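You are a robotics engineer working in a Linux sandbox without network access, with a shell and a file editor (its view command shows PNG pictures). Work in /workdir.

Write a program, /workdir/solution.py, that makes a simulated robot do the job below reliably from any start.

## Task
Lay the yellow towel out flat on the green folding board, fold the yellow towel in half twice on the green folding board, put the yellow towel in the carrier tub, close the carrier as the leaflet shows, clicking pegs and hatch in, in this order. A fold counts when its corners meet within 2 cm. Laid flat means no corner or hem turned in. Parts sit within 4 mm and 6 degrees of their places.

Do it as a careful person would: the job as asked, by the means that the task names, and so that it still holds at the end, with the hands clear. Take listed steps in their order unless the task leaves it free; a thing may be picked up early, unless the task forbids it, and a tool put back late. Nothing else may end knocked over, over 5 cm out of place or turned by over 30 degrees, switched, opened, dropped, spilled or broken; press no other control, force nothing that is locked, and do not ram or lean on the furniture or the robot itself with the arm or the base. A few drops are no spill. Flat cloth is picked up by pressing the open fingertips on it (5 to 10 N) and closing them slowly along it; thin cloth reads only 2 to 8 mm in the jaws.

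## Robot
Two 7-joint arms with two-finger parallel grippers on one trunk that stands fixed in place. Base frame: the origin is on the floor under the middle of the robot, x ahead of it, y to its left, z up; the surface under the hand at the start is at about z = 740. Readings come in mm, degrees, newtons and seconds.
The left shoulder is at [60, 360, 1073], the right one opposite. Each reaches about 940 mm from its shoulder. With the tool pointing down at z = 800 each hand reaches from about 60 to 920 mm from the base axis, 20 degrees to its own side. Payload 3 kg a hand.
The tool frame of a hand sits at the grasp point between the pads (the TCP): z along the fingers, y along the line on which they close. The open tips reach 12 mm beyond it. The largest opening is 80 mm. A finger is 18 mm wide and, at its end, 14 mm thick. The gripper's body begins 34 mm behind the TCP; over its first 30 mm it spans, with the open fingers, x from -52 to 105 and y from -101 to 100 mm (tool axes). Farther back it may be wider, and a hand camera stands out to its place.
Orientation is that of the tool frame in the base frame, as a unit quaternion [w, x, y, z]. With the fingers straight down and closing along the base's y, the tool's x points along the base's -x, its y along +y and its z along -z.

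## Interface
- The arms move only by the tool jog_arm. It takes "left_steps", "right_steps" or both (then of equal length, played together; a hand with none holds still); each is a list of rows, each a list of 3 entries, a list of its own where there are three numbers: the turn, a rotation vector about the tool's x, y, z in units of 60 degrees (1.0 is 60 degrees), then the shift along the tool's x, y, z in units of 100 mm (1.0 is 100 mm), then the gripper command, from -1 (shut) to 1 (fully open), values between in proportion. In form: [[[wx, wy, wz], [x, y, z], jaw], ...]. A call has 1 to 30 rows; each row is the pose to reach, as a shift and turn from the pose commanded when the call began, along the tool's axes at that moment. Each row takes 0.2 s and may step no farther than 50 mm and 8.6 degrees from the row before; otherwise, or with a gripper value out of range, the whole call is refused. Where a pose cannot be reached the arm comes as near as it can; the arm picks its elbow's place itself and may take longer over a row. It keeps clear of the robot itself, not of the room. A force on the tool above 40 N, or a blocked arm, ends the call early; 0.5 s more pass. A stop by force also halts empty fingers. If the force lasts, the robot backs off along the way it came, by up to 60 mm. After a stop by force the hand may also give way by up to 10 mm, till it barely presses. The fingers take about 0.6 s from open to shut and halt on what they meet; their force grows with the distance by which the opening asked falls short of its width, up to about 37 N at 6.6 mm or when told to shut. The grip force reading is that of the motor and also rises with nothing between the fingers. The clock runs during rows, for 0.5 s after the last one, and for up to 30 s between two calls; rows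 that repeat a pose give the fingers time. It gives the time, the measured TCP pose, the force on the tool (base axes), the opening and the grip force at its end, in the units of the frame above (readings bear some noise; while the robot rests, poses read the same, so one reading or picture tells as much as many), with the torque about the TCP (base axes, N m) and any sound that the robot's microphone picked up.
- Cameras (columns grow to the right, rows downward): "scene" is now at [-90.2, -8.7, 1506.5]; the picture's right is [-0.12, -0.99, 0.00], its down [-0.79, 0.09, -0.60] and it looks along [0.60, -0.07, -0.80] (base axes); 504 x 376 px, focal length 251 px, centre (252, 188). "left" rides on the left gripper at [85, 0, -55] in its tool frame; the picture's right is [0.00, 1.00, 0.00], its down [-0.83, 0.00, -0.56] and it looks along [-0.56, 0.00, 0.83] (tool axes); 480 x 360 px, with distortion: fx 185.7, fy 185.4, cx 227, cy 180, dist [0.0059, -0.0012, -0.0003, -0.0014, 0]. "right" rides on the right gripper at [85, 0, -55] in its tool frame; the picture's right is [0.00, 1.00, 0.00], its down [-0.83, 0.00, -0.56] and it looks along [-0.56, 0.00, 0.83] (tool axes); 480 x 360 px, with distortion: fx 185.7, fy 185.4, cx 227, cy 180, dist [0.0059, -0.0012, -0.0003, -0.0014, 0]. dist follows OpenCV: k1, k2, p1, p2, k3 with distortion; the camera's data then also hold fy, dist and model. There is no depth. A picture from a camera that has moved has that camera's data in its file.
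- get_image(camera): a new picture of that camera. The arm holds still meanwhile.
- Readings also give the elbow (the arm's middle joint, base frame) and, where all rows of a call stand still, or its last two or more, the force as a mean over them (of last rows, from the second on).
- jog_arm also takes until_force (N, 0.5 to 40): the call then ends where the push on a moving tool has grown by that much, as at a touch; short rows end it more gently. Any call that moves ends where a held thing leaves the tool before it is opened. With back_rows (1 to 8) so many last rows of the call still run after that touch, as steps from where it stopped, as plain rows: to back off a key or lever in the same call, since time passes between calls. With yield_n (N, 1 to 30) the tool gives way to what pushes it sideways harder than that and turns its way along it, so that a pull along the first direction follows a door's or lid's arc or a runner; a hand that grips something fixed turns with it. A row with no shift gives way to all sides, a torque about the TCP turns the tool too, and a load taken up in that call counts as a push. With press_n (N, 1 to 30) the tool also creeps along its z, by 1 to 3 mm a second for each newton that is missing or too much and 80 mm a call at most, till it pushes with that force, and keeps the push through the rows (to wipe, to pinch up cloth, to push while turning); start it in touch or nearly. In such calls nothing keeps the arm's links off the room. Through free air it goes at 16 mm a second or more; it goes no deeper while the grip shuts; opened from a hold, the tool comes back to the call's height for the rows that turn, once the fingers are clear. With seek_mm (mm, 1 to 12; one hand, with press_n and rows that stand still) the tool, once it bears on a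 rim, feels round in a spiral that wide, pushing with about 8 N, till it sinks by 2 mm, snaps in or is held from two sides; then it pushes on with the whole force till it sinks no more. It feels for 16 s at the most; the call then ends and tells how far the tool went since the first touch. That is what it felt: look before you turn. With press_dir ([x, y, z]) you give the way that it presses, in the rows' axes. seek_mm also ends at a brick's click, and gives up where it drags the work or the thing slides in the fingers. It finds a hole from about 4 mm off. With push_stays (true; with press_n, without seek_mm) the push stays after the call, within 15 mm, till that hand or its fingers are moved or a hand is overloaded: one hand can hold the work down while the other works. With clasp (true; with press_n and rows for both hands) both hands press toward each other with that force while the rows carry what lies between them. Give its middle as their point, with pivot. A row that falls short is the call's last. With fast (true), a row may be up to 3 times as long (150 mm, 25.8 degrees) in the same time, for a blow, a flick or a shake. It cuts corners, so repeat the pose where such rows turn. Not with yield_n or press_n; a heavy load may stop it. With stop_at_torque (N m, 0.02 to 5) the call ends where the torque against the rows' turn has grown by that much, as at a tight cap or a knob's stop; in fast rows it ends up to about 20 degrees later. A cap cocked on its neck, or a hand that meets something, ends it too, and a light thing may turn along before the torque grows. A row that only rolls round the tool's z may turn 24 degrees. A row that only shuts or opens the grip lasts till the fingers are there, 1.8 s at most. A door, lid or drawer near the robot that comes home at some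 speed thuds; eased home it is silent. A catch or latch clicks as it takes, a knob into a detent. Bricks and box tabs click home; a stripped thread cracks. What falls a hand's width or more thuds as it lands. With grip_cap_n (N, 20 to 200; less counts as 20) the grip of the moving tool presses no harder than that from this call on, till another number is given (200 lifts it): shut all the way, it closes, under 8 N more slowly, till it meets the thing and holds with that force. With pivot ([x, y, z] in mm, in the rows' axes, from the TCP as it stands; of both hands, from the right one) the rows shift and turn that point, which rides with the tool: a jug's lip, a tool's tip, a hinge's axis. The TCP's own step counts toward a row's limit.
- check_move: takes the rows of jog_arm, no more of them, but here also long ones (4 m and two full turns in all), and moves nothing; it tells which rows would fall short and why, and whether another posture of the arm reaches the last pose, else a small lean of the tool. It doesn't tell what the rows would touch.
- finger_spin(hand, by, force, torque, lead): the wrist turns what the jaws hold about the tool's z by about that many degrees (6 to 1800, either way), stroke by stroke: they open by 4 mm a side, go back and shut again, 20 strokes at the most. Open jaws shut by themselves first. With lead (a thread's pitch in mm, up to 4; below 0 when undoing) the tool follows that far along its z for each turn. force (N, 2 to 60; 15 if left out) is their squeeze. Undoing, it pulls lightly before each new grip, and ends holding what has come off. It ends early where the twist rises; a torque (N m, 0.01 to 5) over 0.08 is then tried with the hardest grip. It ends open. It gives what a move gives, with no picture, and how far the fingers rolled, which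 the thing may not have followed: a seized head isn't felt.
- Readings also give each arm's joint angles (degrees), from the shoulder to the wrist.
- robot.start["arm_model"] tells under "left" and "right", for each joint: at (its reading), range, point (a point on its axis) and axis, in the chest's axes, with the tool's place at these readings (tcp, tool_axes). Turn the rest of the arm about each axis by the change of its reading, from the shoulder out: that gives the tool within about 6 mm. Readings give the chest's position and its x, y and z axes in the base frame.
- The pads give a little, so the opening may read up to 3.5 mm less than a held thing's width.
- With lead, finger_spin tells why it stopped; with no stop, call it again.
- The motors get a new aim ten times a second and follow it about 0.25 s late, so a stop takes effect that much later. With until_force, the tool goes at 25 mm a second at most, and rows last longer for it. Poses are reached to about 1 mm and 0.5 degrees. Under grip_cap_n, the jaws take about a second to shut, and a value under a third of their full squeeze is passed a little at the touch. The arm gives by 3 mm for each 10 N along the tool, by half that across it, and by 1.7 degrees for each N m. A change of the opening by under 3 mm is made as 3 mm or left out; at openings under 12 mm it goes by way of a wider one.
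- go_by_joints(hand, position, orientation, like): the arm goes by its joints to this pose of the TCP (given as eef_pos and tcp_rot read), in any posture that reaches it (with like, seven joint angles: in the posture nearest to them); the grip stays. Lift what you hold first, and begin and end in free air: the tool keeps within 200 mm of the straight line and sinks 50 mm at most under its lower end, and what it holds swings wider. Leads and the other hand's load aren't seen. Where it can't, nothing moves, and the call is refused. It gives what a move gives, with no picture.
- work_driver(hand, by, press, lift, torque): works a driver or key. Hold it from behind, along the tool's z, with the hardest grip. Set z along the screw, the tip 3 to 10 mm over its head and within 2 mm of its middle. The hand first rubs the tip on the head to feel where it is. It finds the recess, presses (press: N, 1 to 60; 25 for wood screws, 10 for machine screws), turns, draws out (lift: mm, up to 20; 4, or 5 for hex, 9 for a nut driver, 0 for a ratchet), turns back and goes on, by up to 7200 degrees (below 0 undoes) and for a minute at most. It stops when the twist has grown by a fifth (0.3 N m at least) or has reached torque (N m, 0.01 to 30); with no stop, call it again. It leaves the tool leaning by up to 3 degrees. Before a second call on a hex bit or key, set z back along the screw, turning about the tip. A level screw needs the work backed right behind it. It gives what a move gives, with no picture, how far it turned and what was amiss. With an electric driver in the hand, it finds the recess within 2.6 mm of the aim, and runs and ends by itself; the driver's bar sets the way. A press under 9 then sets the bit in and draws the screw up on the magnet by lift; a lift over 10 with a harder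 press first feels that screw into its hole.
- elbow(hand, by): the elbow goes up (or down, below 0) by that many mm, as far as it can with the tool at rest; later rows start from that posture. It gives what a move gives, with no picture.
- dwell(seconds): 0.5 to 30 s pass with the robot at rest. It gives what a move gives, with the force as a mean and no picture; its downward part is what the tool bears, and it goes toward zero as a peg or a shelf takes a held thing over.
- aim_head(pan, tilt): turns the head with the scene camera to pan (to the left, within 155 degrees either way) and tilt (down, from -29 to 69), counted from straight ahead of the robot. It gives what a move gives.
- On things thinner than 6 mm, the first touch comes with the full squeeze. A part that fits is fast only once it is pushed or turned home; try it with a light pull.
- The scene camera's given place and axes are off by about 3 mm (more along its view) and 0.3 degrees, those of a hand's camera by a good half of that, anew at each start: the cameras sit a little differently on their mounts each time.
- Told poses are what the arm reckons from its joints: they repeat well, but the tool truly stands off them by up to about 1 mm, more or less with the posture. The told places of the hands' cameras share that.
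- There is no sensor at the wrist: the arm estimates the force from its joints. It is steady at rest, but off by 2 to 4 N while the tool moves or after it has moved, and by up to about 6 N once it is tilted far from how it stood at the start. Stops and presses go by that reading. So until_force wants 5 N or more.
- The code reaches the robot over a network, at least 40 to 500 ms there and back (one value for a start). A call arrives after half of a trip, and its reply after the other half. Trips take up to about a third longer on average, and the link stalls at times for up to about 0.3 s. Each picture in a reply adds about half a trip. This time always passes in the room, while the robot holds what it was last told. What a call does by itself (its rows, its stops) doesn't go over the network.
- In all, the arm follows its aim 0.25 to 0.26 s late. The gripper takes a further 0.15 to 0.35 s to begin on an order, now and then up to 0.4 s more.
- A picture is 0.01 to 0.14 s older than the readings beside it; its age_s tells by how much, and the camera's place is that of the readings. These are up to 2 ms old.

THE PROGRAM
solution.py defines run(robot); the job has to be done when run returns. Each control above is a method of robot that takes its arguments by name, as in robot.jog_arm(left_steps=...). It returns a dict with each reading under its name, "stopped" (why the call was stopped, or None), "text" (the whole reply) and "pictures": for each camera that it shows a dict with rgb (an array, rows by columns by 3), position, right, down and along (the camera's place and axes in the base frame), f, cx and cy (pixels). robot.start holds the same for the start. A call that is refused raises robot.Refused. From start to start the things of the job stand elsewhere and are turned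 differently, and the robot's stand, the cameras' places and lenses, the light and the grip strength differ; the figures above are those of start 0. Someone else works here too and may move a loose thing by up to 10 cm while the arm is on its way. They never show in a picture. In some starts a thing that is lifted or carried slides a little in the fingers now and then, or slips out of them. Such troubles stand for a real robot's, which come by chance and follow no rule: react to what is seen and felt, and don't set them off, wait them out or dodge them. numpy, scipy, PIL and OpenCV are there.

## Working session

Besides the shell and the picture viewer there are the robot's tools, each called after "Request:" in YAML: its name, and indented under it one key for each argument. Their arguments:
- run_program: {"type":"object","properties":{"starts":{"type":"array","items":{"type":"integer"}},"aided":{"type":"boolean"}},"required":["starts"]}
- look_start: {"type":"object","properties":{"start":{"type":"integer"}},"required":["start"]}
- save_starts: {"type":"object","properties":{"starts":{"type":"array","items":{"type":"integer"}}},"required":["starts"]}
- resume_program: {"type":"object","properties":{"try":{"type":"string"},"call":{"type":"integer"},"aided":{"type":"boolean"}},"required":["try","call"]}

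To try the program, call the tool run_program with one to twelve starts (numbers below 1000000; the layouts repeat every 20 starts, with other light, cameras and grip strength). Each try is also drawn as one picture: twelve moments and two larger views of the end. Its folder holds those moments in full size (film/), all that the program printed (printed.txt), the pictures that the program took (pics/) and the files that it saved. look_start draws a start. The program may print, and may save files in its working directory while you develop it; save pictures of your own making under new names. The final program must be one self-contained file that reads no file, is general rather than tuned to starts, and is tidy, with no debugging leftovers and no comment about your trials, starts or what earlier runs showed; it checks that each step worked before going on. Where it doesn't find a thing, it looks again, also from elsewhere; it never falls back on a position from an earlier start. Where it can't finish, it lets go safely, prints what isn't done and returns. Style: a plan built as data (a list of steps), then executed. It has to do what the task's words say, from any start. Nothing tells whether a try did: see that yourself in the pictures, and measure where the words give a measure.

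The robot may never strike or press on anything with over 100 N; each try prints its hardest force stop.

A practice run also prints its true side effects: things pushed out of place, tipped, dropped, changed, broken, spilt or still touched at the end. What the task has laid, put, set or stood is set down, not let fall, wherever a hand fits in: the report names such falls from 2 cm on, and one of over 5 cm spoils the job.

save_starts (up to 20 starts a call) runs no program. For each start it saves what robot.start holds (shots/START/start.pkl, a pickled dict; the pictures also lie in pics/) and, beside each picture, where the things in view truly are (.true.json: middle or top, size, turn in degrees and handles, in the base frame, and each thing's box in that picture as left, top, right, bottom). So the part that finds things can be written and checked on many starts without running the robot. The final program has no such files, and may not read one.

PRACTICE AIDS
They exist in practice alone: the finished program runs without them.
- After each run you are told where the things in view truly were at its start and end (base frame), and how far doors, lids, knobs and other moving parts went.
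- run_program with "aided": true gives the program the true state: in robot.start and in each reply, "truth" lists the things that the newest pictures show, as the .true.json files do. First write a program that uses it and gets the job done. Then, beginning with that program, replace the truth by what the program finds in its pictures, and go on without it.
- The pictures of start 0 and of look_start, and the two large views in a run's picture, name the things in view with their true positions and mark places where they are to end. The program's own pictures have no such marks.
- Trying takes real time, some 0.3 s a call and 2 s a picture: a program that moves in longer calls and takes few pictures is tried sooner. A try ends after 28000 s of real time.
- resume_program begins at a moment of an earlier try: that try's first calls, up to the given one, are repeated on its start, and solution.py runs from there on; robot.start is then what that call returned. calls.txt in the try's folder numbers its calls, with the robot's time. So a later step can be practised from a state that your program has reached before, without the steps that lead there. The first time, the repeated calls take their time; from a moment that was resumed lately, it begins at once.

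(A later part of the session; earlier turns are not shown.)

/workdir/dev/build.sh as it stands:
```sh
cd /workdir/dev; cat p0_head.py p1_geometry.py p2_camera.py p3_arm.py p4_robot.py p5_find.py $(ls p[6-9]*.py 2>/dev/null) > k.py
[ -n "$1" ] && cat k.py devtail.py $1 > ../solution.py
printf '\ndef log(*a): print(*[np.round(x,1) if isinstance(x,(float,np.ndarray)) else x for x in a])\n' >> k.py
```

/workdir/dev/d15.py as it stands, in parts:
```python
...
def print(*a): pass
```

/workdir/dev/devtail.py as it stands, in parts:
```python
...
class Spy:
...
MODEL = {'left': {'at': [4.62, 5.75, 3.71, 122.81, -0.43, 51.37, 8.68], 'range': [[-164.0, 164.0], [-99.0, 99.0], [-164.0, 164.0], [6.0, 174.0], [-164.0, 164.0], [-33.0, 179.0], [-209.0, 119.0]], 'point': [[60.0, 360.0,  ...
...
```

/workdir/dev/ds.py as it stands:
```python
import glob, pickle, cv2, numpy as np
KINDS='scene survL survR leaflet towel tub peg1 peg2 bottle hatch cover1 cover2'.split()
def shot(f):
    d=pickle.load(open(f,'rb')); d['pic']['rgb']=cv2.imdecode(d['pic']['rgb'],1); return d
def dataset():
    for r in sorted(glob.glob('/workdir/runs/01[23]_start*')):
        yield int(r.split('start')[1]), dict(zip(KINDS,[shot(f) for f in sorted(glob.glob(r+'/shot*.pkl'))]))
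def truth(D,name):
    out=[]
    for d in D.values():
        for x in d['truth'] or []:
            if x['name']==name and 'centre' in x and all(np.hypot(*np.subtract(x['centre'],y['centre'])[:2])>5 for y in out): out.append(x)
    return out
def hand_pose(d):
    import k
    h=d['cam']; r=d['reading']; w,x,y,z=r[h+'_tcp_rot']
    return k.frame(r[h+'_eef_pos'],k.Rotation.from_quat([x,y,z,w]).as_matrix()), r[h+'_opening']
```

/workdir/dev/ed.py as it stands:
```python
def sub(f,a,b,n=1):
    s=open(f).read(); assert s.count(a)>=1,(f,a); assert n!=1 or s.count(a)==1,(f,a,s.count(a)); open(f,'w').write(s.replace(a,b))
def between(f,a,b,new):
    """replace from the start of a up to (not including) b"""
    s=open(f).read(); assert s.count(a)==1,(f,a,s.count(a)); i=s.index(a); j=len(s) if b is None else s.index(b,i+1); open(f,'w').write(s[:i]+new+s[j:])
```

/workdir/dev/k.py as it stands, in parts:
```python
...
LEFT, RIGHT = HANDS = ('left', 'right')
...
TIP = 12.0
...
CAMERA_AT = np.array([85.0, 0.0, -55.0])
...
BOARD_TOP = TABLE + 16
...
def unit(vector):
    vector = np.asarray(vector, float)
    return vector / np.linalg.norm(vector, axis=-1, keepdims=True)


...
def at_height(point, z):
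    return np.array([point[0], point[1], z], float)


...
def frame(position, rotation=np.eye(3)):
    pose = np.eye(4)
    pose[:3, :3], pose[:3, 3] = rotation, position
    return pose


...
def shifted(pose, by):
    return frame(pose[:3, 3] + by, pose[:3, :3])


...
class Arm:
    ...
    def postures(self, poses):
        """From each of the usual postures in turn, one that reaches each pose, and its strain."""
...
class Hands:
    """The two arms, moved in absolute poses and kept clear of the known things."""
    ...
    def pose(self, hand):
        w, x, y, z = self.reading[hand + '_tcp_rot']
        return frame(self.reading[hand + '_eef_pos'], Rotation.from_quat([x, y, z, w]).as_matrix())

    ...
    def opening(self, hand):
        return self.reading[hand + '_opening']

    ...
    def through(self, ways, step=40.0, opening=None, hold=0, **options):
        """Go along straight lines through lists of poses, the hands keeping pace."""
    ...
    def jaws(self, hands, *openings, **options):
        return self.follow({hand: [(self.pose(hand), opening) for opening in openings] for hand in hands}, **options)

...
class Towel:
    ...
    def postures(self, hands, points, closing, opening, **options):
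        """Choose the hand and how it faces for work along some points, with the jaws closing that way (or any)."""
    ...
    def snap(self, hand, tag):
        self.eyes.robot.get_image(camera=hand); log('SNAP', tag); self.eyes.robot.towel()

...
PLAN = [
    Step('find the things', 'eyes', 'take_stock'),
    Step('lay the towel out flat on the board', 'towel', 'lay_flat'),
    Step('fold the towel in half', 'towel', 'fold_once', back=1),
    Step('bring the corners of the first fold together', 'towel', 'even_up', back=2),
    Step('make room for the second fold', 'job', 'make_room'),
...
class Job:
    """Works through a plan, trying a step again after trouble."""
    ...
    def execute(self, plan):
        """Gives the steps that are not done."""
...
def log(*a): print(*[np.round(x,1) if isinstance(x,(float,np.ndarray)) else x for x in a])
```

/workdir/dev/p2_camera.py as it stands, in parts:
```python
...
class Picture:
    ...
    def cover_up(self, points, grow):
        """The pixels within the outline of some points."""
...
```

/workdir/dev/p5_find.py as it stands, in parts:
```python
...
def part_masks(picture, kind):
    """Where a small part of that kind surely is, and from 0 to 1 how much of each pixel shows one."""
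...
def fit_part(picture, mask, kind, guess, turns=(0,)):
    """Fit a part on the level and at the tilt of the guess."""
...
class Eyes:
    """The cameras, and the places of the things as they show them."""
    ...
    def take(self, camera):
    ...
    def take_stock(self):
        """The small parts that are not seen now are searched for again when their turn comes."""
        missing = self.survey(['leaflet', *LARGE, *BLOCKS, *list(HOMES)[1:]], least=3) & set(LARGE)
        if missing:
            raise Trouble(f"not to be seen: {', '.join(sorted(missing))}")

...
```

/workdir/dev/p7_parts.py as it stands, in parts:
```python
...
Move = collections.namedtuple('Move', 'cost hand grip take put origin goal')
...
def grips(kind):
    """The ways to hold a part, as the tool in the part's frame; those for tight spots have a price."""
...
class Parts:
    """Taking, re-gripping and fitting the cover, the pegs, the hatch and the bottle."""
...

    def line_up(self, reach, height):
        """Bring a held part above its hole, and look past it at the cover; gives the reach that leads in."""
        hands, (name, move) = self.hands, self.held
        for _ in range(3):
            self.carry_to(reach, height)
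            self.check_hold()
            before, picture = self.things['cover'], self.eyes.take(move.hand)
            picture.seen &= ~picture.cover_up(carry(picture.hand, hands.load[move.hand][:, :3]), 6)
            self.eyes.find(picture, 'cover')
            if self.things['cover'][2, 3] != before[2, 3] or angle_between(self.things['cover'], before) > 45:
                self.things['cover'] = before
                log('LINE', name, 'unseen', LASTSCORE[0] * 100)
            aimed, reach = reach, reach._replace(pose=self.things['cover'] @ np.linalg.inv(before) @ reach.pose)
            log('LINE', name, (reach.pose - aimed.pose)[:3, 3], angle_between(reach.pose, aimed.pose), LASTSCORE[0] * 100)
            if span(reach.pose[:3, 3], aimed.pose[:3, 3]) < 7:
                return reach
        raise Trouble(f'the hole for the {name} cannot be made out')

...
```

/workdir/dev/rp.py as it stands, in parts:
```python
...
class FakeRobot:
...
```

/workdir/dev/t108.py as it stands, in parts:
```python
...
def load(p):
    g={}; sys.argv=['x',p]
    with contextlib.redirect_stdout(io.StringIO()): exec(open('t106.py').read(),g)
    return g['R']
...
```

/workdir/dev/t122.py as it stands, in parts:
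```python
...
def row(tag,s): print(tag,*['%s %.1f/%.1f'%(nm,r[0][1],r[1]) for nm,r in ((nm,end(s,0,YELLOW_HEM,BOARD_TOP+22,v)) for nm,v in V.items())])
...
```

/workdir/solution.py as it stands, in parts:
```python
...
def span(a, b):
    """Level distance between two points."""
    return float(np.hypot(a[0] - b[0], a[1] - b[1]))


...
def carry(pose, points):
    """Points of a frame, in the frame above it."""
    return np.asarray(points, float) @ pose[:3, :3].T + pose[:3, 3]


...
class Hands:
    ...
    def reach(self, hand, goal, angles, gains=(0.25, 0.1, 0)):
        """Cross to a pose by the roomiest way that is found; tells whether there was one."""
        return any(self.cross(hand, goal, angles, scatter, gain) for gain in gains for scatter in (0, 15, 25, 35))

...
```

```bash
cd /workdir; python3 - <<'EOF'
import numpy as np
D={362:[[660,503,762],[651,503,747],[664,504,751],[664,502,757]],363:[[555,304,764],[555,302,747],[561,301,752],[564,303,758]],364:[[609,346,763],[605,340,747],[619,337,751],[617,343,757]],365:[[662,498,768],[655,500,747],[663,504,752],[666,501,757]],366:[[611,303,763],[603,300,747],[611,303,751],[617,304,757]],370:[[559,344,768],[555,346,747],[566,346,751],[568,342,757]],372:[[654,458,759],[647,450,747],[659,451,750],[663,453,755]],373:[[504,400,769],[499,399,747],[512,400,751],[514,398,757]],374:[[611,498,766],[605,499,747],[616,501,752],[616,501,758]],375:[[507,294,765],[503,293,747],[512,296,752],[512,294,758]],378:[[552,457,763],[552,455,747],[562,463,750],[562,455,757]],380:[[509,394,768],[507,395,747],[519,395,751],[511,396,757]]}
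for n,C in D.items():
    C=np.array(C,float); d=C[:,None]-C[None]; print(n,'level %.1f'%np.linalg.norm(d[...,:2],axis=2).max(),'3D %.1f'%np.linalg.norm(d,axis=2).max(),end=' | ')
EOF
echo; grep -n "^def \|    def " dev/p5_find.py dev/p2_camera.py; sed -n '/^def fit_part/,/^def /p' dev/p5_find.py | head -70
```

```text
362 level 13.0 3D 17.5 | 363 level 9.1 3D 17.1 | 364 level 14.3 3D 18.0 | 365 level 11.0 3D 22.2 | 366 level 14.6 3D 18.1 | 370 level 13.6 3D 21.5 | 372 level 16.3 3D 18.1 | 373 level 15.0 3D 22.6 | 374 level 11.2 3D 19.9 | 375 level 9.5 3D 18.5 | 378 level 12.8 3D 17.5 | 380 level 12.0 3D 21.1 | 
dev/p5_find.py:3:def upright(pose, z, yaw=None):
dev/p5_find.py:7:def best_fit(fits, least):
dev/p5_find.py:15:def fit_closely(picture, layer, edges, guess, reaches, wall=0.0):
dev/p5_find.py:25:def find_board(picture, known=()):
dev/p5_find.py:35:def find_tub(picture, known=()):
dev/p5_find.py:44:def fit_askew(picture, holes, openings, pose):
dev/p5_find.py:56:def find_cover(picture, known=()):
dev/p5_find.py:80:    def doubt(pose):
dev/p5_find.py:87:def find_leaflet(picture, known=()):
dev/p5_find.py:98:def find_block(picture, kind, known=()):
dev/p5_find.py:113:def part_masks(picture, kind):
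dev/p5_find.py:129:def lying(x, y, z, yaw, tilt=90):
dev/p5_find.py:134:def tilt_of(pose):
dev/p5_find.py:138:def touching(kind, tilt):
dev/p5_find.py:143:def wrong_end(picture, pose):
dev/p5_find.py:151:def fit_part(picture, mask, kind, guess, turns=(0,)):
dev/p5_find.py:165:def stances(kind, floor, close=False):
dev/p5_find.py:176:    def __init__(self, robot, hands):
dev/p5_find.py:181:    def take(self, camera):
dev/p5_find.py:195:    def overviews(self, head):
dev/p5_find.py:207:    def tops(self):
dev/p5_find.py:212:    def floor(self, point, overhang=0):
dev/p5_find.py:214:        def beyond(name):
dev/p5_find.py:219:    def in_sight(self, picture, point, without):
dev/p5_find.py:223:    def home(self, name):
dev/p5_find.py:227:    def seats(self, name):
dev/p5_find.py:235:    def find_part(self, picture, name, known):
dev/p5_find.py:255:        def doubt(pose):
dev/p5_find.py:262:    def find(self, picture, name):
dev/p5_find.py:287:    def survey(self, names, head=True, least=1, beside=()):
dev/p5_find.py:302:    def take_stock(self):
dev/p5_find.py:308:    def shift_of(self, name):
dev/p5_find.py:315:    def neighbours(self, name):
dev/p5_find.py:320:    def look_around(self, name):
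dev/p5_find.py:324:    def touch_up(self, picture, name):
dev/p5_find.py:333:    def close_up(self, name, hands):
dev/p5_find.py:343:    def look(self, name, hands=None):
dev/p2_camera.py:6:    def __init__(self, raw, white=None, hand=None, opening=OPEN):
dev/p2_camera.py:20:    def project(self, points):
dev/p2_camera.py:30:    def rays(self, pixels):
dev/p2_camera.py:34:    def on_level(self, pixels, z):
dev/p2_camera.py:38:    def sample(self, layer, points):
dev/p2_camera.py:44:    def table_tint(self):
dev/p2_camera.py:55:    def colour(self, name):
dev/p2_camera.py:62:    def mix(self, *weights):
dev/p2_camera.py:65:    def cover_up(self, points, grow):
dev/p2_camera.py:74:    def mask_hand(self):
dev/p2_camera.py:84:    def place_by_pads(self):
dev/p2_camera.py:108:    def patches(self, mask, z, lengths, widths):
dev/p2_camera.py:124:def rectangle(half_x, half_y, z, pitch, middle=(0, 0), corner=0.0, outward=1):
dev/p2_camera.py:134:def circle(x, radius, z, count, outward=1):
dev/p2_camera.py:139:def fit_edges(picture, layer, edges, pose, reaches, free=(0, 1, 5), wall=0.0):
dev/p2_camera.py:177:def fit_shape(picture, mask, profile, place, guesses, steps):
dev/p2_camera.py:197:    def draw(numbers):
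dev/p2_camera.py:205:    def misfit(numbers):
dev/p2_camera.py:208:    def descend(numbers, scale, rounds):
def fit_part(picture, mask, kind, guess, turns=(0,)):
    """Fit a part on the level and at the tilt of the guess."""
    (x, y, z), tilt = guess[:3, 3], tilt_of(guess)
    if abs(guess[2, 2]) > 0.9:
        profile = PROFILES[kind][-2:] if kind == 'bottle' else PROFILES[kind]
        pose, overlap = fit_shape(picture, mask, profile, lambda at: frame([*at, z], guess[:3, :3]), [(x, y)], (4, 4))
    else:
        guesses = [(x, y, heading(-guess[:, 2]) + by) for by in turns]
        profile = PROFILES[kind][2:] if kind == 'bottle' else PROFILES[kind]
        pose, overlap = fit_shape(picture, mask, profile, lambda at: lying(*at[:2], z, at[2], tilt), guesses,
                                  (4, 4, 15))
    return pose, overlap - (0.2 * wrong_end(picture, pose) if kind == 'bottle' else 0)


def stances(kind, floor, close=False):
```

View /workdir/runs/089_start375/film.png

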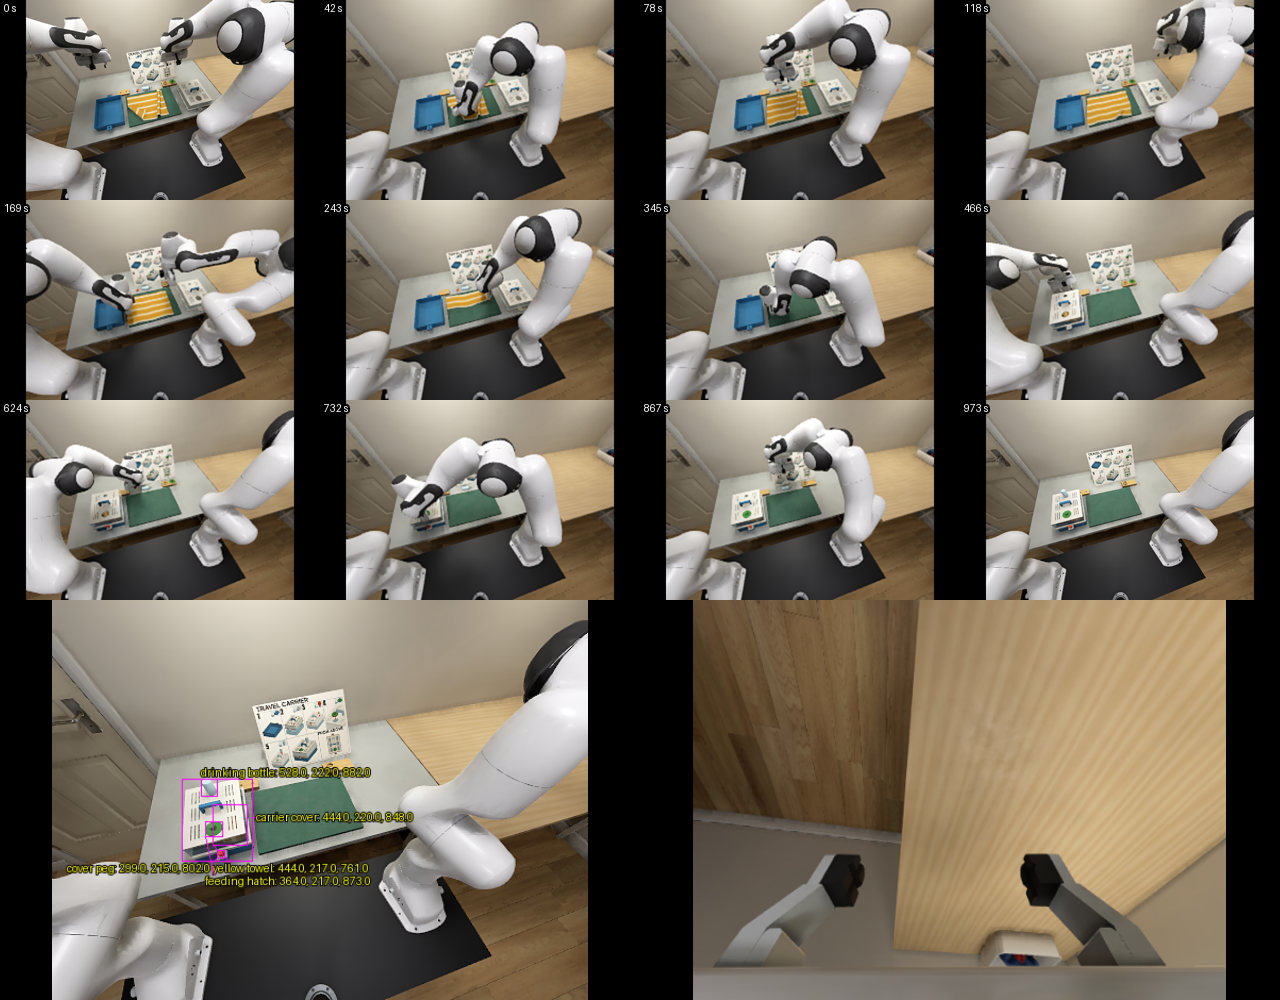

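```bash
cd /workdir/dev; cat > d20.py <<'EOF'
def run(robot):
    robot = Spy(robot); r = robot.dwell(seconds=0.5); robot.start = dict(r, arm_model=MODEL)
    job = Job(robot); H, T = job.hands, job.towel
    for h in HANDS: H.grip[h] = min(80, max(0, round(H.opening(h))))
    job.eyes.take_stock()
    T.aim = np.array([434, 209, BOARD_TOP + 18.]); T.place = np.array([490, 120, BOARD_TOP + 18.])
    def corner():
        t = [x for x in robot.truth if x['name'] == 'yellow towel' and 'own_corners' in x][0]
        return np.array(t['own_corners'][0], float), np.array(t['centre'], float)
    def pat(inset, force):
        c, m = corner(); p = c + inset * np.sign(m - c) * [1, 1, 0] + (TIP + 2) * Z
        hand, rotation = T.postures([LEFT], [p], X, 0)
        H.through({hand: [frame(p, rotation)]}, step=14)
        H.jaws([hand], *[0] * 12, press_n=force)
        H.through({hand: [shifted(H.pose(hand), 60 * Z)]}, step=15)
        log('PAT', inset, force); T.snap(hand, 'pat')
    job.execute(PLAN[6:7])
    pat(14, 8); pat(28, 16)
    job.execute(PLAN[7:9])
    pat(28, 8); pat(14, 16)
    print('end')
EOF
sh build.sh d20.py
cat > t123.py <<'EOF'
from t81 import *
import ds,k,json
from rp import M
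k.log=lambda *a:None
def measure(pic):
    h=pic.hand; c=-h[2,2]; s=np.sqrt(max(1-c*c,0)); g=frame(h[:3,3]-(TIP*c+9*s-5.5)*Z)
    out=[]
    for mask in part_masks(pic,'hatch'):
        p,o=fit_part(pic,mask,'hatch',g); d=(p-g)[:3,3]; x=unit(at_height(h[:3,0],0))
        out.append('x %+.1f y %+.1f fit %.2f'%(d@x,d@h[:3,1],o))
    return 'lean %d'%np.degrees(np.arccos(c)),'x dir',x[:2].round(1),*out
for run in sorted(glob.glob('/workdir/runs/08[45]_*')):
    L=open(run+'/log.txt').read().split('\n'); R=FakeRobot(); H=Hands(R); Ey=Eyes(R,H)
    for i,l in enumerate(L):
        m=re.match(r'#(\d+) picture',l)
        if m:
            n=int(m.group(1))
            if n<60 or 'hatch' in ''.join(L[i:i+3]):
                s=ds.shot(f"{run}/shot{n:03d}.pkl"); R.cur=s; H.reading=s['reading']; pic=Ey.take(s['cam'])
        if l.startswith('LINE hatch'):
            print(run[-3:],*measure(pic),[x for x in L[i:i+8] if x.startswith('LACK')][0].split()[1],flush=True)
EOF
grep -n "def part_masks" -A15 p5_find.py; (timeout 500 python3 t123.py > /tmp/t123.txt 2>&1 &)
```

```text
113:def part_masks(picture, kind):
114-    """Where a small part of that kind surely is, and from 0 to 1 how much of each pixel shows one."""
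115-    if kind == 'peg':
116-        red = picture.colour('red') * (picture.chroma @ [1, 0.85] > 0)
117-        return (red > 0.42) & (picture.mix(1, -1, 0) > 32), np.clip((red - 0.1) / 0.75, 0, 1)
118-    green = np.minimum((picture.colour('lime') - 0.2) / 0.55, -picture.chroma[..., 1] / 0.3 - 1).clip(0, 1)
119-    if kind == 'hatch':
120-        return green > 0.6, green
121-    tint = cv2.GaussianBlur(picture.chroma, (0, 0), 0.6)
122-    pale = tint[..., 1] - tint[..., 0]
123-    pale -= np.median(pale[np.abs(pale) < 0.1])
124-    pale *= (pale < 0.55) & (tint[..., 1] > -0.04)
125-    both = np.maximum(np.clip((pale - 0.04) / 0.08, 0, 1), green).astype(np.float32)
126-    return pale > 0.1, cv2.morphologyEx(both, cv2.MORPH_CLOSE, np.ones((3, 3)))
127-
128-
```

Request:
resume_program:
  try: "086_start353"
  call: 135
  aided: true

```text
start 353: the program crashed; ended at 431 s after 74 calls; force stops 0; side effects: none; picture: runs/090_start353/film.png
truly, at the start (base frame, mm): yellow towel middle [437.0, -14.0, 764.0], its own corners [[574.0, -146.0, 759.0], [557.0, 158.0, 759.0], [397.0, 18.0, 764.0], [316.0, -149.0, 759.0]], 78% lying open; green folding board top [433.0, 7.0, 756.0], turned 89.0 degrees; carrier tub top [448.0, 328.0, 744.0], turned -90.0 degrees; carrier cover middle [435.0, -385.0, 795.0], turned 175.0 degrees; drinking bottle middle [640.0, -365.0, 757.0], turned -96.0 degrees; cover peg middle [665.0, 61.0, 750.0], turned -74.0 degrees; cover peg middle [638.0, -62.0, 750.0], turned -62.0 degrees; feeding hatch middle [647.0, -241.0, 776.0], turned 94.0 degrees; carrier tub middle [448.0, 328.0, 771.0], turned -90.0 degrees; peg block middle [635.0, 213.0, 751.0], turned -90.0 degrees; green folding board middle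 [433.0, 7.0, 748.0], turned -91.0 degrees; bottle block middle [644.0, -208.0, 757.0], turned -86.0 degrees; leaflet middle [813.0, -38.0, 873.0], turned -86.0 degrees
truly, at the end (base frame, mm): yellow towel middle [450.0, 324.0, 762.0], its own corners [[516.0, 400.0, 763.0], [497.0, 403.0, 747.0], [509.0, 405.0, 751.0], [518.0, 397.0, 756.0]], 23% lying open; green folding board top [433.0, 7.0, 756.0], turned 89.0 degrees; carrier tub top [448.0, 328.0, 744.0], turned -90.0 degrees; carrier cover middle [435.0, -385.0, 795.0], turned 175.0 degrees; drinking bottle middle [640.0, -365.0, 757.0], turned -96.0 degrees; cover peg middle [665.0, 61.0, 750.0], turned -74.0 degrees; feeding hatch middle [647.0, -241.0, 776.0], turned 94.0 degrees; carrier tub middle [448.0, 328.0, 771.0], turned -90.0 degrees; peg block middle [635.0, 213.0, 751.0], turned -90.0 degrees; green folding board middle [433.0, 7.0, 748.0], turned -91.0 degrees
truly, parts that move: door lever turns from 0 (shut) to 40 (open) degrees: -0 at the start, -0 to -0 on the way, -0 at the end
Traceback (most recent call last):
  File "solution.py", line 2290, in run
    pat(28, 8); pat(14, 16)
    ~~~^^^^^^^
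  File "solution.py", line 2282, in pat
    hand, rotation = T.postures([LEFT], [p], X, 0)
                     ~~~~~~~~~~^^^^^^^^^^^^^^^^^^^
  File "solution.py", line 1320, in postures
    hand, number, angles = self.hands.choose(hands, courses, opening, np.abs(choices[:, 1]) / 8)
                           ~~~~~~~~~~~~~~~~~^^^^^^^^^^^^^^^^^^^^^^^^^^^^^^^^^^^^^^^^^^^^^^^^^^^^
  File "solution.py", line 583, in choose
    raise Trouble(f'there is no room to work at {courses[0][0][:3, 3].round()}')
<run_path>.Trouble: there is no room to work at [488. 372. 822.]
```

```bash
cd /workdir; cp final_v5.py solution.py; for d in $(ls -d runs/090*); do echo $d; grep "^==\|TRUE\|^PAT\|^TOP\|TROUBLE\|^END\|press_n': 16\|press_n': 8" $d/log.txt | cut -c1-150; done; cat /tmp/t123.txt
```

```text
runs/090_start353
== bring the corners of the second fold together 10
   TRUE4 BL [428,202,759] TL [4,7,9] TR [8,8,15] BR [2,-3,19] GAP 12.5
TOP [435.7,199.4,778.] 8.9 9.1 miss [-1.7,9.6,0.] crease [556.4,182.4,790.] [5.6,26.2,0.]
   TRUE4 BL [428,202,759] TL [2,7,8] TR [8,12,14] BR [5,7,20] GAP 14.4
TOP [438.3,208.2,778.] 8.3 3.9 miss [-4.3,0.8,0.] crease [557.1,196.7,790.] [3.5,13.1,0.]
#32 t360 jog l [447.,195.1,780.6] F [-1,0,7] op 0.0 g 27 J [22,18,1,151,0,11,-67]  {'press_n': 8}
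PAT 14 8
   TRUE4 BL [428,202,759] TL [2,7,7] TR [8,12,14] BR [4,7,19] GAP 14.4
#39 t370 jog l [460.8,180.3,779.] F [-2,1,16] op 0.0 g 26 J [21,20,2,147,-4,12,-64]  {'press_n': 16}
PAT 28 16
   TRUE4 BL [428,202,759] TL [2,7,8] TR [8,12,14] BR [3,7,20] GAP 14.4
== put the towel in the tub 41
   TRUE4 BL [428,202,759] TL [2,7,8] TR [8,12,14] BR [3,7,20] GAP 14.4
   TRUE4 BL [454,192,765] TL [-1,8,16] TR [0,13,23] BR [21,4,52] GAP 22.8
   TRUE4 BL [510,365,783] TL [5,-4,13] TR [9,-11,25] BR [3,-38,41] GAP 38.1
   TRUE4 BL [497,403,747] TL [12,2,4] TR [21,-6,9] BR [19,-3,16] GAP 21.8
   TRUE4 BL [497,403,747] TL [12,2,4] TR [21,-6,9] BR [19,-3,16] GAP 21.8
== see that the towel lies in the tub 68
   TRUE4 BL [497,403,747] TL [12,2,4] TR [21,-6,9] BR [19,-3,16] GAP 21.8
311 lean 14 x dir [-0.3 -1. ] x -0.5 y -0.6 fit 0.80 x -0.5 y -0.6 fit 0.81 [0.4,0.6,1.4]
312 lean 30 x dir [0.6 0.8] x -6.4 y -4.1 fit 0.49 x -0.7 y -0.3 fit 0.57 [-0.,0.7,2.1]
313 lean 15 x dir [0.3 1. ] x -1.4 y -0.4 fit 0.73 x -0.7 y -0.2 fit 0.74 [-0.3,0.,2.]
314 lean 30 x dir [0.6 0.8] x -7.3 y +5.1 fit 0.49 x -1.9 y +1.2 fit 0.56 [-0.1,-0.,1.4]
315 lean 0 x dir [ 0.3 -1. ] x +0.5 y +0.6 fit 0.79 x +0.5 y +0.5 fit 0.79 [-0.1,0.8,1.9]
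316 lean 15 x dir [-0.3 -1. ] x -1.9 y -0.5 fit 0.81 x -1.8 y -0.4 fit 0.82 [-0.1,0.6,1.1]
317 lean 15 x dir [0.3 1. ] x -0.2 y -0.6 fit 0.75 x -0.0 y -0.5 fit 0.76 [0.6,0.3,1.7]
319 lean 15 x dir [-0.6 -0.8] x -2.3 y +0.2 fit 0.80 x -2.2 y +0.2 fit 0.82 [-0.5,-0.4,4.6]
321 lean 15 x dir [-0.6 -0.8] x -0.7 y -0.6 fit 0.84 x -0.6 y -0.6 fit 0.85 [0.1,0.5,1.9]
323 lean 15 x dir [-0.3 -0.9] x -1.5 y +0.6 fit 0.82 x -1.3 y +0.6 fit 0.83 [0.5,0.1,1.3]
326 lean 15 x dir [-0.6 -0.8] x +0.4 y -0.3 fit 0.80 x +0.5 y -0.4 fit 0.82 [0.2,-0.,2.5]
328 lean 29 x dir [-0.3 -1. ] x +0.5 y -1.0 fit 0.84 x +0.5 y -1.0 fit 0.82 [-0.,0.1,1.5]
324 lean 15 x dir [-0.6 -0.8] x -1.9 y +0.2 fit 0.80 x -1.8 y +0.2 fit 0.81 [-0.2,0.5,1.4]
325 lean 0 x dir [-0.8  0.6] x -1.8 y -0.7 fit 0.79 x -1.6 y -0.6 fit 0.80 [-0.4,0.9,2.2]
327 lean 29 x dir [-0.3  1. ] x -2.3 y -0.4 fit 0.70 x -2.1 y -0.4 fit 0.76 [0.4,-0.4,1.8]
329 lean 0 x dir [ 0.3 -1. ] x +4.4 y -1.1 fit 0.77 x +4.3 y -1.1 fit 0.78 [-0.,0.4,6.5]
329 lean 0 x dir [ 0.3 -1. ] x +1.5 y -0.7 fit 0.80 x +1.7 y -1.0 fit 0.81 [-0.4,1.1,1.5]
330 lean 15 x dir [-0.3 -1. ] x -1.3 y -0.5 fit 0.79 x -1.0 y -0.4 fit 0.80 [-0.1,0.2,7.]
332 lean 29 x dir [0.6 0.8] x -8.0 y -5.8 fit 0.44 x -1.6 y -0.0 fit 0.53 [-0.1,0.,1.8]
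338 lean 30 x dir [0.6 0.8] x -8.7 y -7.5 fit 0.44 x -2.2 y -1.9 fit 0.52 [-0.1,0.1,2.3]
339 lean 15 x dir [-0.6 -0.8] x -1.5 y -0.3 fit 0.79 x -1.4 y -0.4 fit 0.81 [-0.1,-0.,1.1]
340 lean 30 x dir [0.3 1. ] x -15.6 y +10.4 fit 0.37 x -7.4 y -4.1 fit 0.41 [-0.2,0.2,-0.1]
342 lean 0 x dir [-0.8  0.6] x -1.4 y +0.4 fit 0.78 x -1.3 y +0.4 fit 0.79 [-0.3,0.5,1.6]
343 lean 15 x dir [-0.3 -1. ] x -0.9 y +0.7 fit 0.83 x -0.9 y +1.0 fit 0.83 [0.2,-0.2,1.7]
346 lean 15 x dir [-0.6 -0.8] x -1.6 y -0.1 fit 0.81 x -1.6 y -0.2 fit 0.82 [0.4,0.2,1.]
```

```bash
cd /workdir/dev; cat > t124.py <<'EOF'
from rp import *
k.log=lambda *a:None
def pics(run,op):
    R=FakeRobot(); H=Hands(R); E=Eyes(R,H); H.reading=dict(H.reading)
    fs=sorted(glob.glob(f'/workdir/runs/{run}/pics/*.png'))[3:]
    for i,f in enumerate(fs):
        n,cam=f.split('/')[-1][:-4].split('_'); n=int(n)
        if cam=='scene': continue
        raw=json.load(open(f[:-4]+'.json')); raw['rgb']=cv2.imread(f)[...,::-1]; R.cur=raw
        Rm=Rotation.from_matrix(np.array([raw['right'],raw['down'],raw['along']]).T@M)
        x,y,z,w=Rm.as_quat(); H.reading[cam+'_tcp_rot']=[w,x,y,z]; p=H.reading[cam+'_eef_pos']=raw['position']-Rm.as_matrix()@CAMERA_AT
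        held=op(p,raw['rgb']); H.reading[cam+'_opening']=held or 80
        if i<8 or held:
            pic=E.take(cam)
            if held: yield n,pic
def hatch(p,rgb):
    g=rgb[225:255,222:232].reshape(-1,3).mean(0)
    return 19 if 905<p[2]<925 and g[1]>1.25*g[0] and g[1]>1.25*g[2] else 0
for run in ['086_start355','089_start375','089_start363','089_start380','086_start349']:
    for n,pic in pics(run,hatch):
        h=pic.hand; c=-h[2,2]; s=np.sqrt(max(1-c*c,0)); g=frame(h[:3,3]-(TIP*c+9*s-5.5)*Z)
        p,o=fit_part(pic,part_masks(pic,'hatch')[1],'hatch',g); d=(p-g)[:3,3]; x=unit(at_height(h[:3,0],0))
        print(run,n,'lean %d'%np.degrees(np.arccos(c)),x[:2].round(1),'x %+.1f y %+.1f fit %.2f'%(d@x,d@h[:3,1],o))
EOF
python3 t124.py; cd ..; for r in 089_start373 089_start378; do ls runs/$r/pics | grep png | tail -16 | tr '\n' ' '; echo; done; python3 - <<'EOF'
import glob
for f in sorted(glob.glob('/workdir/runs/08[45]*/log.txt')):
    on=False; row=[]
    for l in open(f).read().split('\n'):
        if l.startswith('=='):
            if row: print(f.split('/')[3][-3:],*row)
            on='bottle' in l; row=[]
        if not on: continue
        if l.startswith('PLAN') and 'home' in l and 'put z' in l: row.append(l.split()[6][0]+l.split('put z ')[1].split()[0])
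        if l.startswith('LACK seek'): row.append('seek'+l.split()[2])
        elif l.startswith('LACK'): row.append(l.split()[1])
EOF
```

```text
086_start355 349 lean 0 [ 0.3 -1. ] x +2.0 y -0.7 fit 0.78
086_start355 388 lean 0 [ 0.3 -0.9] x +3.9 y -1.0 fit 0.77
086_start355 426 lean 0 [ 0.3 -0.9] x +1.6 y -0.3 fit 0.80
089_start375 373 lean 0 [ 0.3 -0.9] x +4.2 y -0.5 fit 0.79
089_start375 430 lean 0 [ 0.3 -0.9] x +0.7 y -0.1 fit 0.82
089_start363 347 lean 14 [-0.3 -1. ] x +0.4 y +0.1 fit 0.81
089_start380 375 lean 15 [0.6 0.8] x -1.2 y +0.0 fit 0.76
086_start349 345 lean 0 [ 0.3 -0.9] x +0.3 y -0.3 fit 0.81
337_left.png 345_left.png 351_right.png 355_right.png 365_right.png 375_left.png 381_right.png 385_right.png 394_right.png 405_left.png 407_scene.png 410_left.png 414_left.png 423_left.png 431_left.png 433_left.png 
409_left.png 417_left.png 423_right.png 427_right.png 436_right.png 447_left.png 450_left.png 454_left.png 464_left.png 478_left.png 482_left.png 486_left.png 502_left.png 507_left.png 516_left.png 523_left.png 
311 l[-3,9,-4] [0.1,-0.5,-5.3]
312 l[-3,9,-4] [0.7,-0.1,-4.8]
313 r[-3,9,-4] [0.1,0.3,-1.9]
314 l[-3,9,-4] [0.1,0.1,-5.4]
315 l[-7,-5,-6] [0.2,0.3,-0.6]
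316 l[-7,-5,-6] [-0.1,-0.,-0.1]
317 r[-3,9,-4] [-0.1,0.2,-3.7]
319 r[0,9,-4] [-0.1,-0.,6.3] [0.2,-0.4,-4.2]
321 l[-3,9,-4] [0.2,-0.,-3.2]
323 r[2,3,-9] [-0.,0.1,9.3] [0.3,0.3,9.1] seek[1.2,2.4,-1.4]
326 l[-5,-7,-4] [0.2,0.4,-2.4]
328 l[0,0,-10] [-0.2,-0.1,-1.7]
324 l[-3,9,-4] [0.1,0.2,-5.]
325 l[-3,9,-4] [0.1,0.2,-5.7]
327 l[-3,9,-4] [0.7,0.2,-6.2]
329 l[-9,-3,-3] [0.5,-0.1,0.7]
330 l[-3,9,-4] [0.4,0.2,-4.]
332 l[-3,9,-4]
332 l[0,-6,-8] [0.7,-0.2,0.3]
338 l[-7,-5,-4] [-0.3,0.5,-0.3]
339 r[-3,9,-4] [-0.2,0.6,-4.1]
340 l[-7,-5,-6] [0.4,-0.4,-0.6]
342 l[-3,9,-4] [-0.3,0.4,-4.2]
343 r[2,3,-9] [0.2,-0.3,8.3] [0.5,0.1,8.2] seek[0.9,0.9,-2.4]
346 l[-3,-9,-4] [-0.1,0.4,-4.1]
```

```bash
cd /workdir/dev; mkdir -p ../dev_bak15; cp p*.py ../dev_bak15/; cat > /tmp/e.py <<'EOF'
from ed import *
f='p7_parts.py'
sub(f,'''    def line_up(self, reach, height):
''','''    def off_centre(self, picture):
        """How far the held hatch plainly sits off the middle of the pads; the jaws do not centre it that way."""
        name, move = self.held
        due, across = picture.hand @ np.linalg.inv(move.grip.pose), unit(at_height(picture.hand[:3, 0], 0))
        pose, overlap = fit_part(picture, part_masks(picture, name)[1], name, due)
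        offset = np.clip((pose - due)[:3, 3] @ across, -7, 7)
        log('OFF', offset, overlap * 100)
        return across * (offset - np.clip(offset, -1.8, 0.4)) * (overlap > 0.7)

    def line_up(self, reach, height):
''')
sub(f,'''            picture.seen &= ~picture.cover_up(carry(picture.hand, hands.load''','''            offset = self.off_centre(picture) if name == 'hatch' else np.zeros(3)
            picture.seen &= ~picture.cover_up(carry(picture.hand, hands.load''')
sub(f,'''            if span(reach.pose[:3, 3], aimed.pose[:3, 3]) < 7:
                return reach
''','''            if span(reach.pose[:3, 3], aimed.pose[:3, 3]) < 7:
                return reach._replace(pose=shifted(reach.pose, -offset))
''')
EOF
PYTHONPATH=. python3 /tmp/e.py; sh build.sh; sed -n '177,222p' p2_camera.py; sed '/^for run in/,$d' t124.py > t125.py; cat >> t125.py <<'EOF'
import time
P=Parts.__new__(Parts)
for run in ['086_start355','089_start375','089_start363','089_start380','089_start362','089_start364','089_start378']:
    for n,pic in pics(run,hatch):
        h=pic.hand; lean=np.degrees(np.arccos(-h[2,2]))
        g=min(grips('hatch'),key=lambda g:-(h@np.linalg.inv(g.pose))[2,2])
        P.held='hatch',Move(0,'right',g,None,None,None,None); t=time.time(); seen=pic.seen.copy()
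        print(run,n,round(lean),round((h@np.linalg.inv(g.pose))[2,2],3),P.off_centre(pic).round(1),round(time.time()-t,2),(seen==pic.seen).all())
EOF
python3 t125.py; python3 strip.py; cd ..; python3 -m py_compile solution.py && cp solution.py final_v6.py
```

```text
def fit_shape(picture, mask, profile, place, guesses, steps):
    """Fit a turned body, given as (z, radius) along its axis, to a soft mask.

    place makes its pose from some numbers, which are tried from each guess. Gives the pose and the overlap.
    """
    ring = np.array([toward(angle) for angle in range(0, 360, 18)])
    rings = np.array([ring * radius + z * Z for z, radius in profile])
    pixels = np.vstack([picture.project(carry(place(guess), rings)).reshape(-1, 2) for guess in guesses])
    slack = 4 + 0.15 * np.ptp(pixels, axis=0).max()
    low, high = (pixels.min(0) - slack).astype(int), (pixels.max(0) + slack).astype(int)
    if (high - low).max() > 400:
        return place(guesses[0]), 0.0
    crop = np.hstack([np.eye(2), -low[:, None]])
    seen, observed = (cv2.warpAffine(layer.astype(np.float32), crop, (high - low).tolist())
                      for layer in (picture.seen, mask * picture.seen))
    seen = seen > 0
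    if not observed.any():
        return place(guesses[0]), 0.0
    zoom = int(np.clip(200 / (high - low).max(), 2, 6))

    def draw(numbers):
        outline = ((picture.project(carry(place(numbers), rings)) - low + 0.5) * zoom - 0.5) * 16
        canvas = np.zeros(np.array(seen.shape) * zoom, np.uint8)
        for pair in zip(outline, outline[1:]):
            cv2.fillConvexPoly(canvas, cv2.convexHull(np.vstack(pair).astype(np.int32)), 255, shift=4)
        small = cv2.resize(canvas, seen.shape[::-1], interpolation=cv2.INTER_AREA).astype(np.float32)
        return cv2.GaussianBlur(small / 255, (0, 0), 1.0)

    def misfit(numbers):
        return float((np.abs(draw(numbers) - observed) ** 2)[seen].sum())

    def descend(numbers, scale, rounds):
        simplex = np.vstack([numbers, numbers + np.diag(steps) * scale])
        result = minimize(misfit, numbers, method='Nelder-Mead', options={'initial_simplex': simplex, 'maxfev': rounds})
        return result.fun, result.x

    starts = sorted((np.array(guess, float) for guess in guesses), key=misfit)[:3]
    _, best = min((descend(start, 1, 40) for start in starts), key=lambda result: result[0])
    _, best = descend(best, 0.3, 90)
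    drawn = draw(best)
    shown = (drawn * seen).sum() / max(drawn.sum(), 1)
    near = seen & (cv2.dilate(drawn, np.ones((2 * int(slack / 2) + 1,) * 2)) > 0.3)
    overlap = np.minimum(drawn, observed)[near].sum() / max(np.maximum(drawn, observed)[near].sum(), 1)
    return place(best), float(overlap * shown ** 0.4)


086_start355 349 0 1.0 [ 0.6 -1.7  0. ] 0.02 True
086_start355 388 0 1.0 [ 1.1 -3.3  0. ] 0.02 True
086_start355 426 0 1.0 [ 0.3 -1.   0. ] 0.02 True
089_start375 373 0 1.0 [ 1.2 -3.5  0. ] 0.02 True
089_start375 430 0 1.0 [ 0.2 -0.5  0. ] 0.02 True
089_start363 347 15 1.0 [-0.  -0.1  0. ] 0.02 True
089_start380 375 15 1.0 [0. 0. 0.] 0.02 True
089_start362 164 18 0.999 [ 0.  0. -0.] 0.02 True
089_start362 433 0 1.0 [ 0.7 -0.5 -0. ] 0.02 True
089_start364 345 15 1.0 [ 0.   0.1 -0. ] 0.02 True
089_start378 436 30 1.0 [-0. -0. -0.] 0.02 True
lines 2181 long 0 max 120
```

```bash
cd /workdir; cmp solution.py final_v6.py && echo same; wc solution.py; python3 -c "import ast;ast.parse(open('solution.py').read())"; diff final_v5.py final_v6.py
```

```text
same
  2181  14445 117438 solution.py
1958a1959,1966
>     def off_centre(self, picture):
>         """How far the held hatch plainly sits off the middle of the pads; the jaws do not centre it that way."""
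>         name, move = self.held
>         due, across = picture.hand @ np.linalg.inv(move.grip.pose), unit(at_height(picture.hand[:3, 0], 0))
>         pose, overlap = fit_part(picture, part_masks(picture, name)[1], name, due)
>         offset = np.clip((pose - due)[:3, 3] @ across, -7, 7)
>         return across * (offset - np.clip(offset, -1.8, 0.4)) * (overlap > 0.7)
> 
1965a1974
>             offset = self.off_centre(picture) if name == 'hatch' else np.zeros(3)
1972c1981
<                 return reach
---
>                 return reach._replace(pose=shifted(reach.pose, -offset))
```

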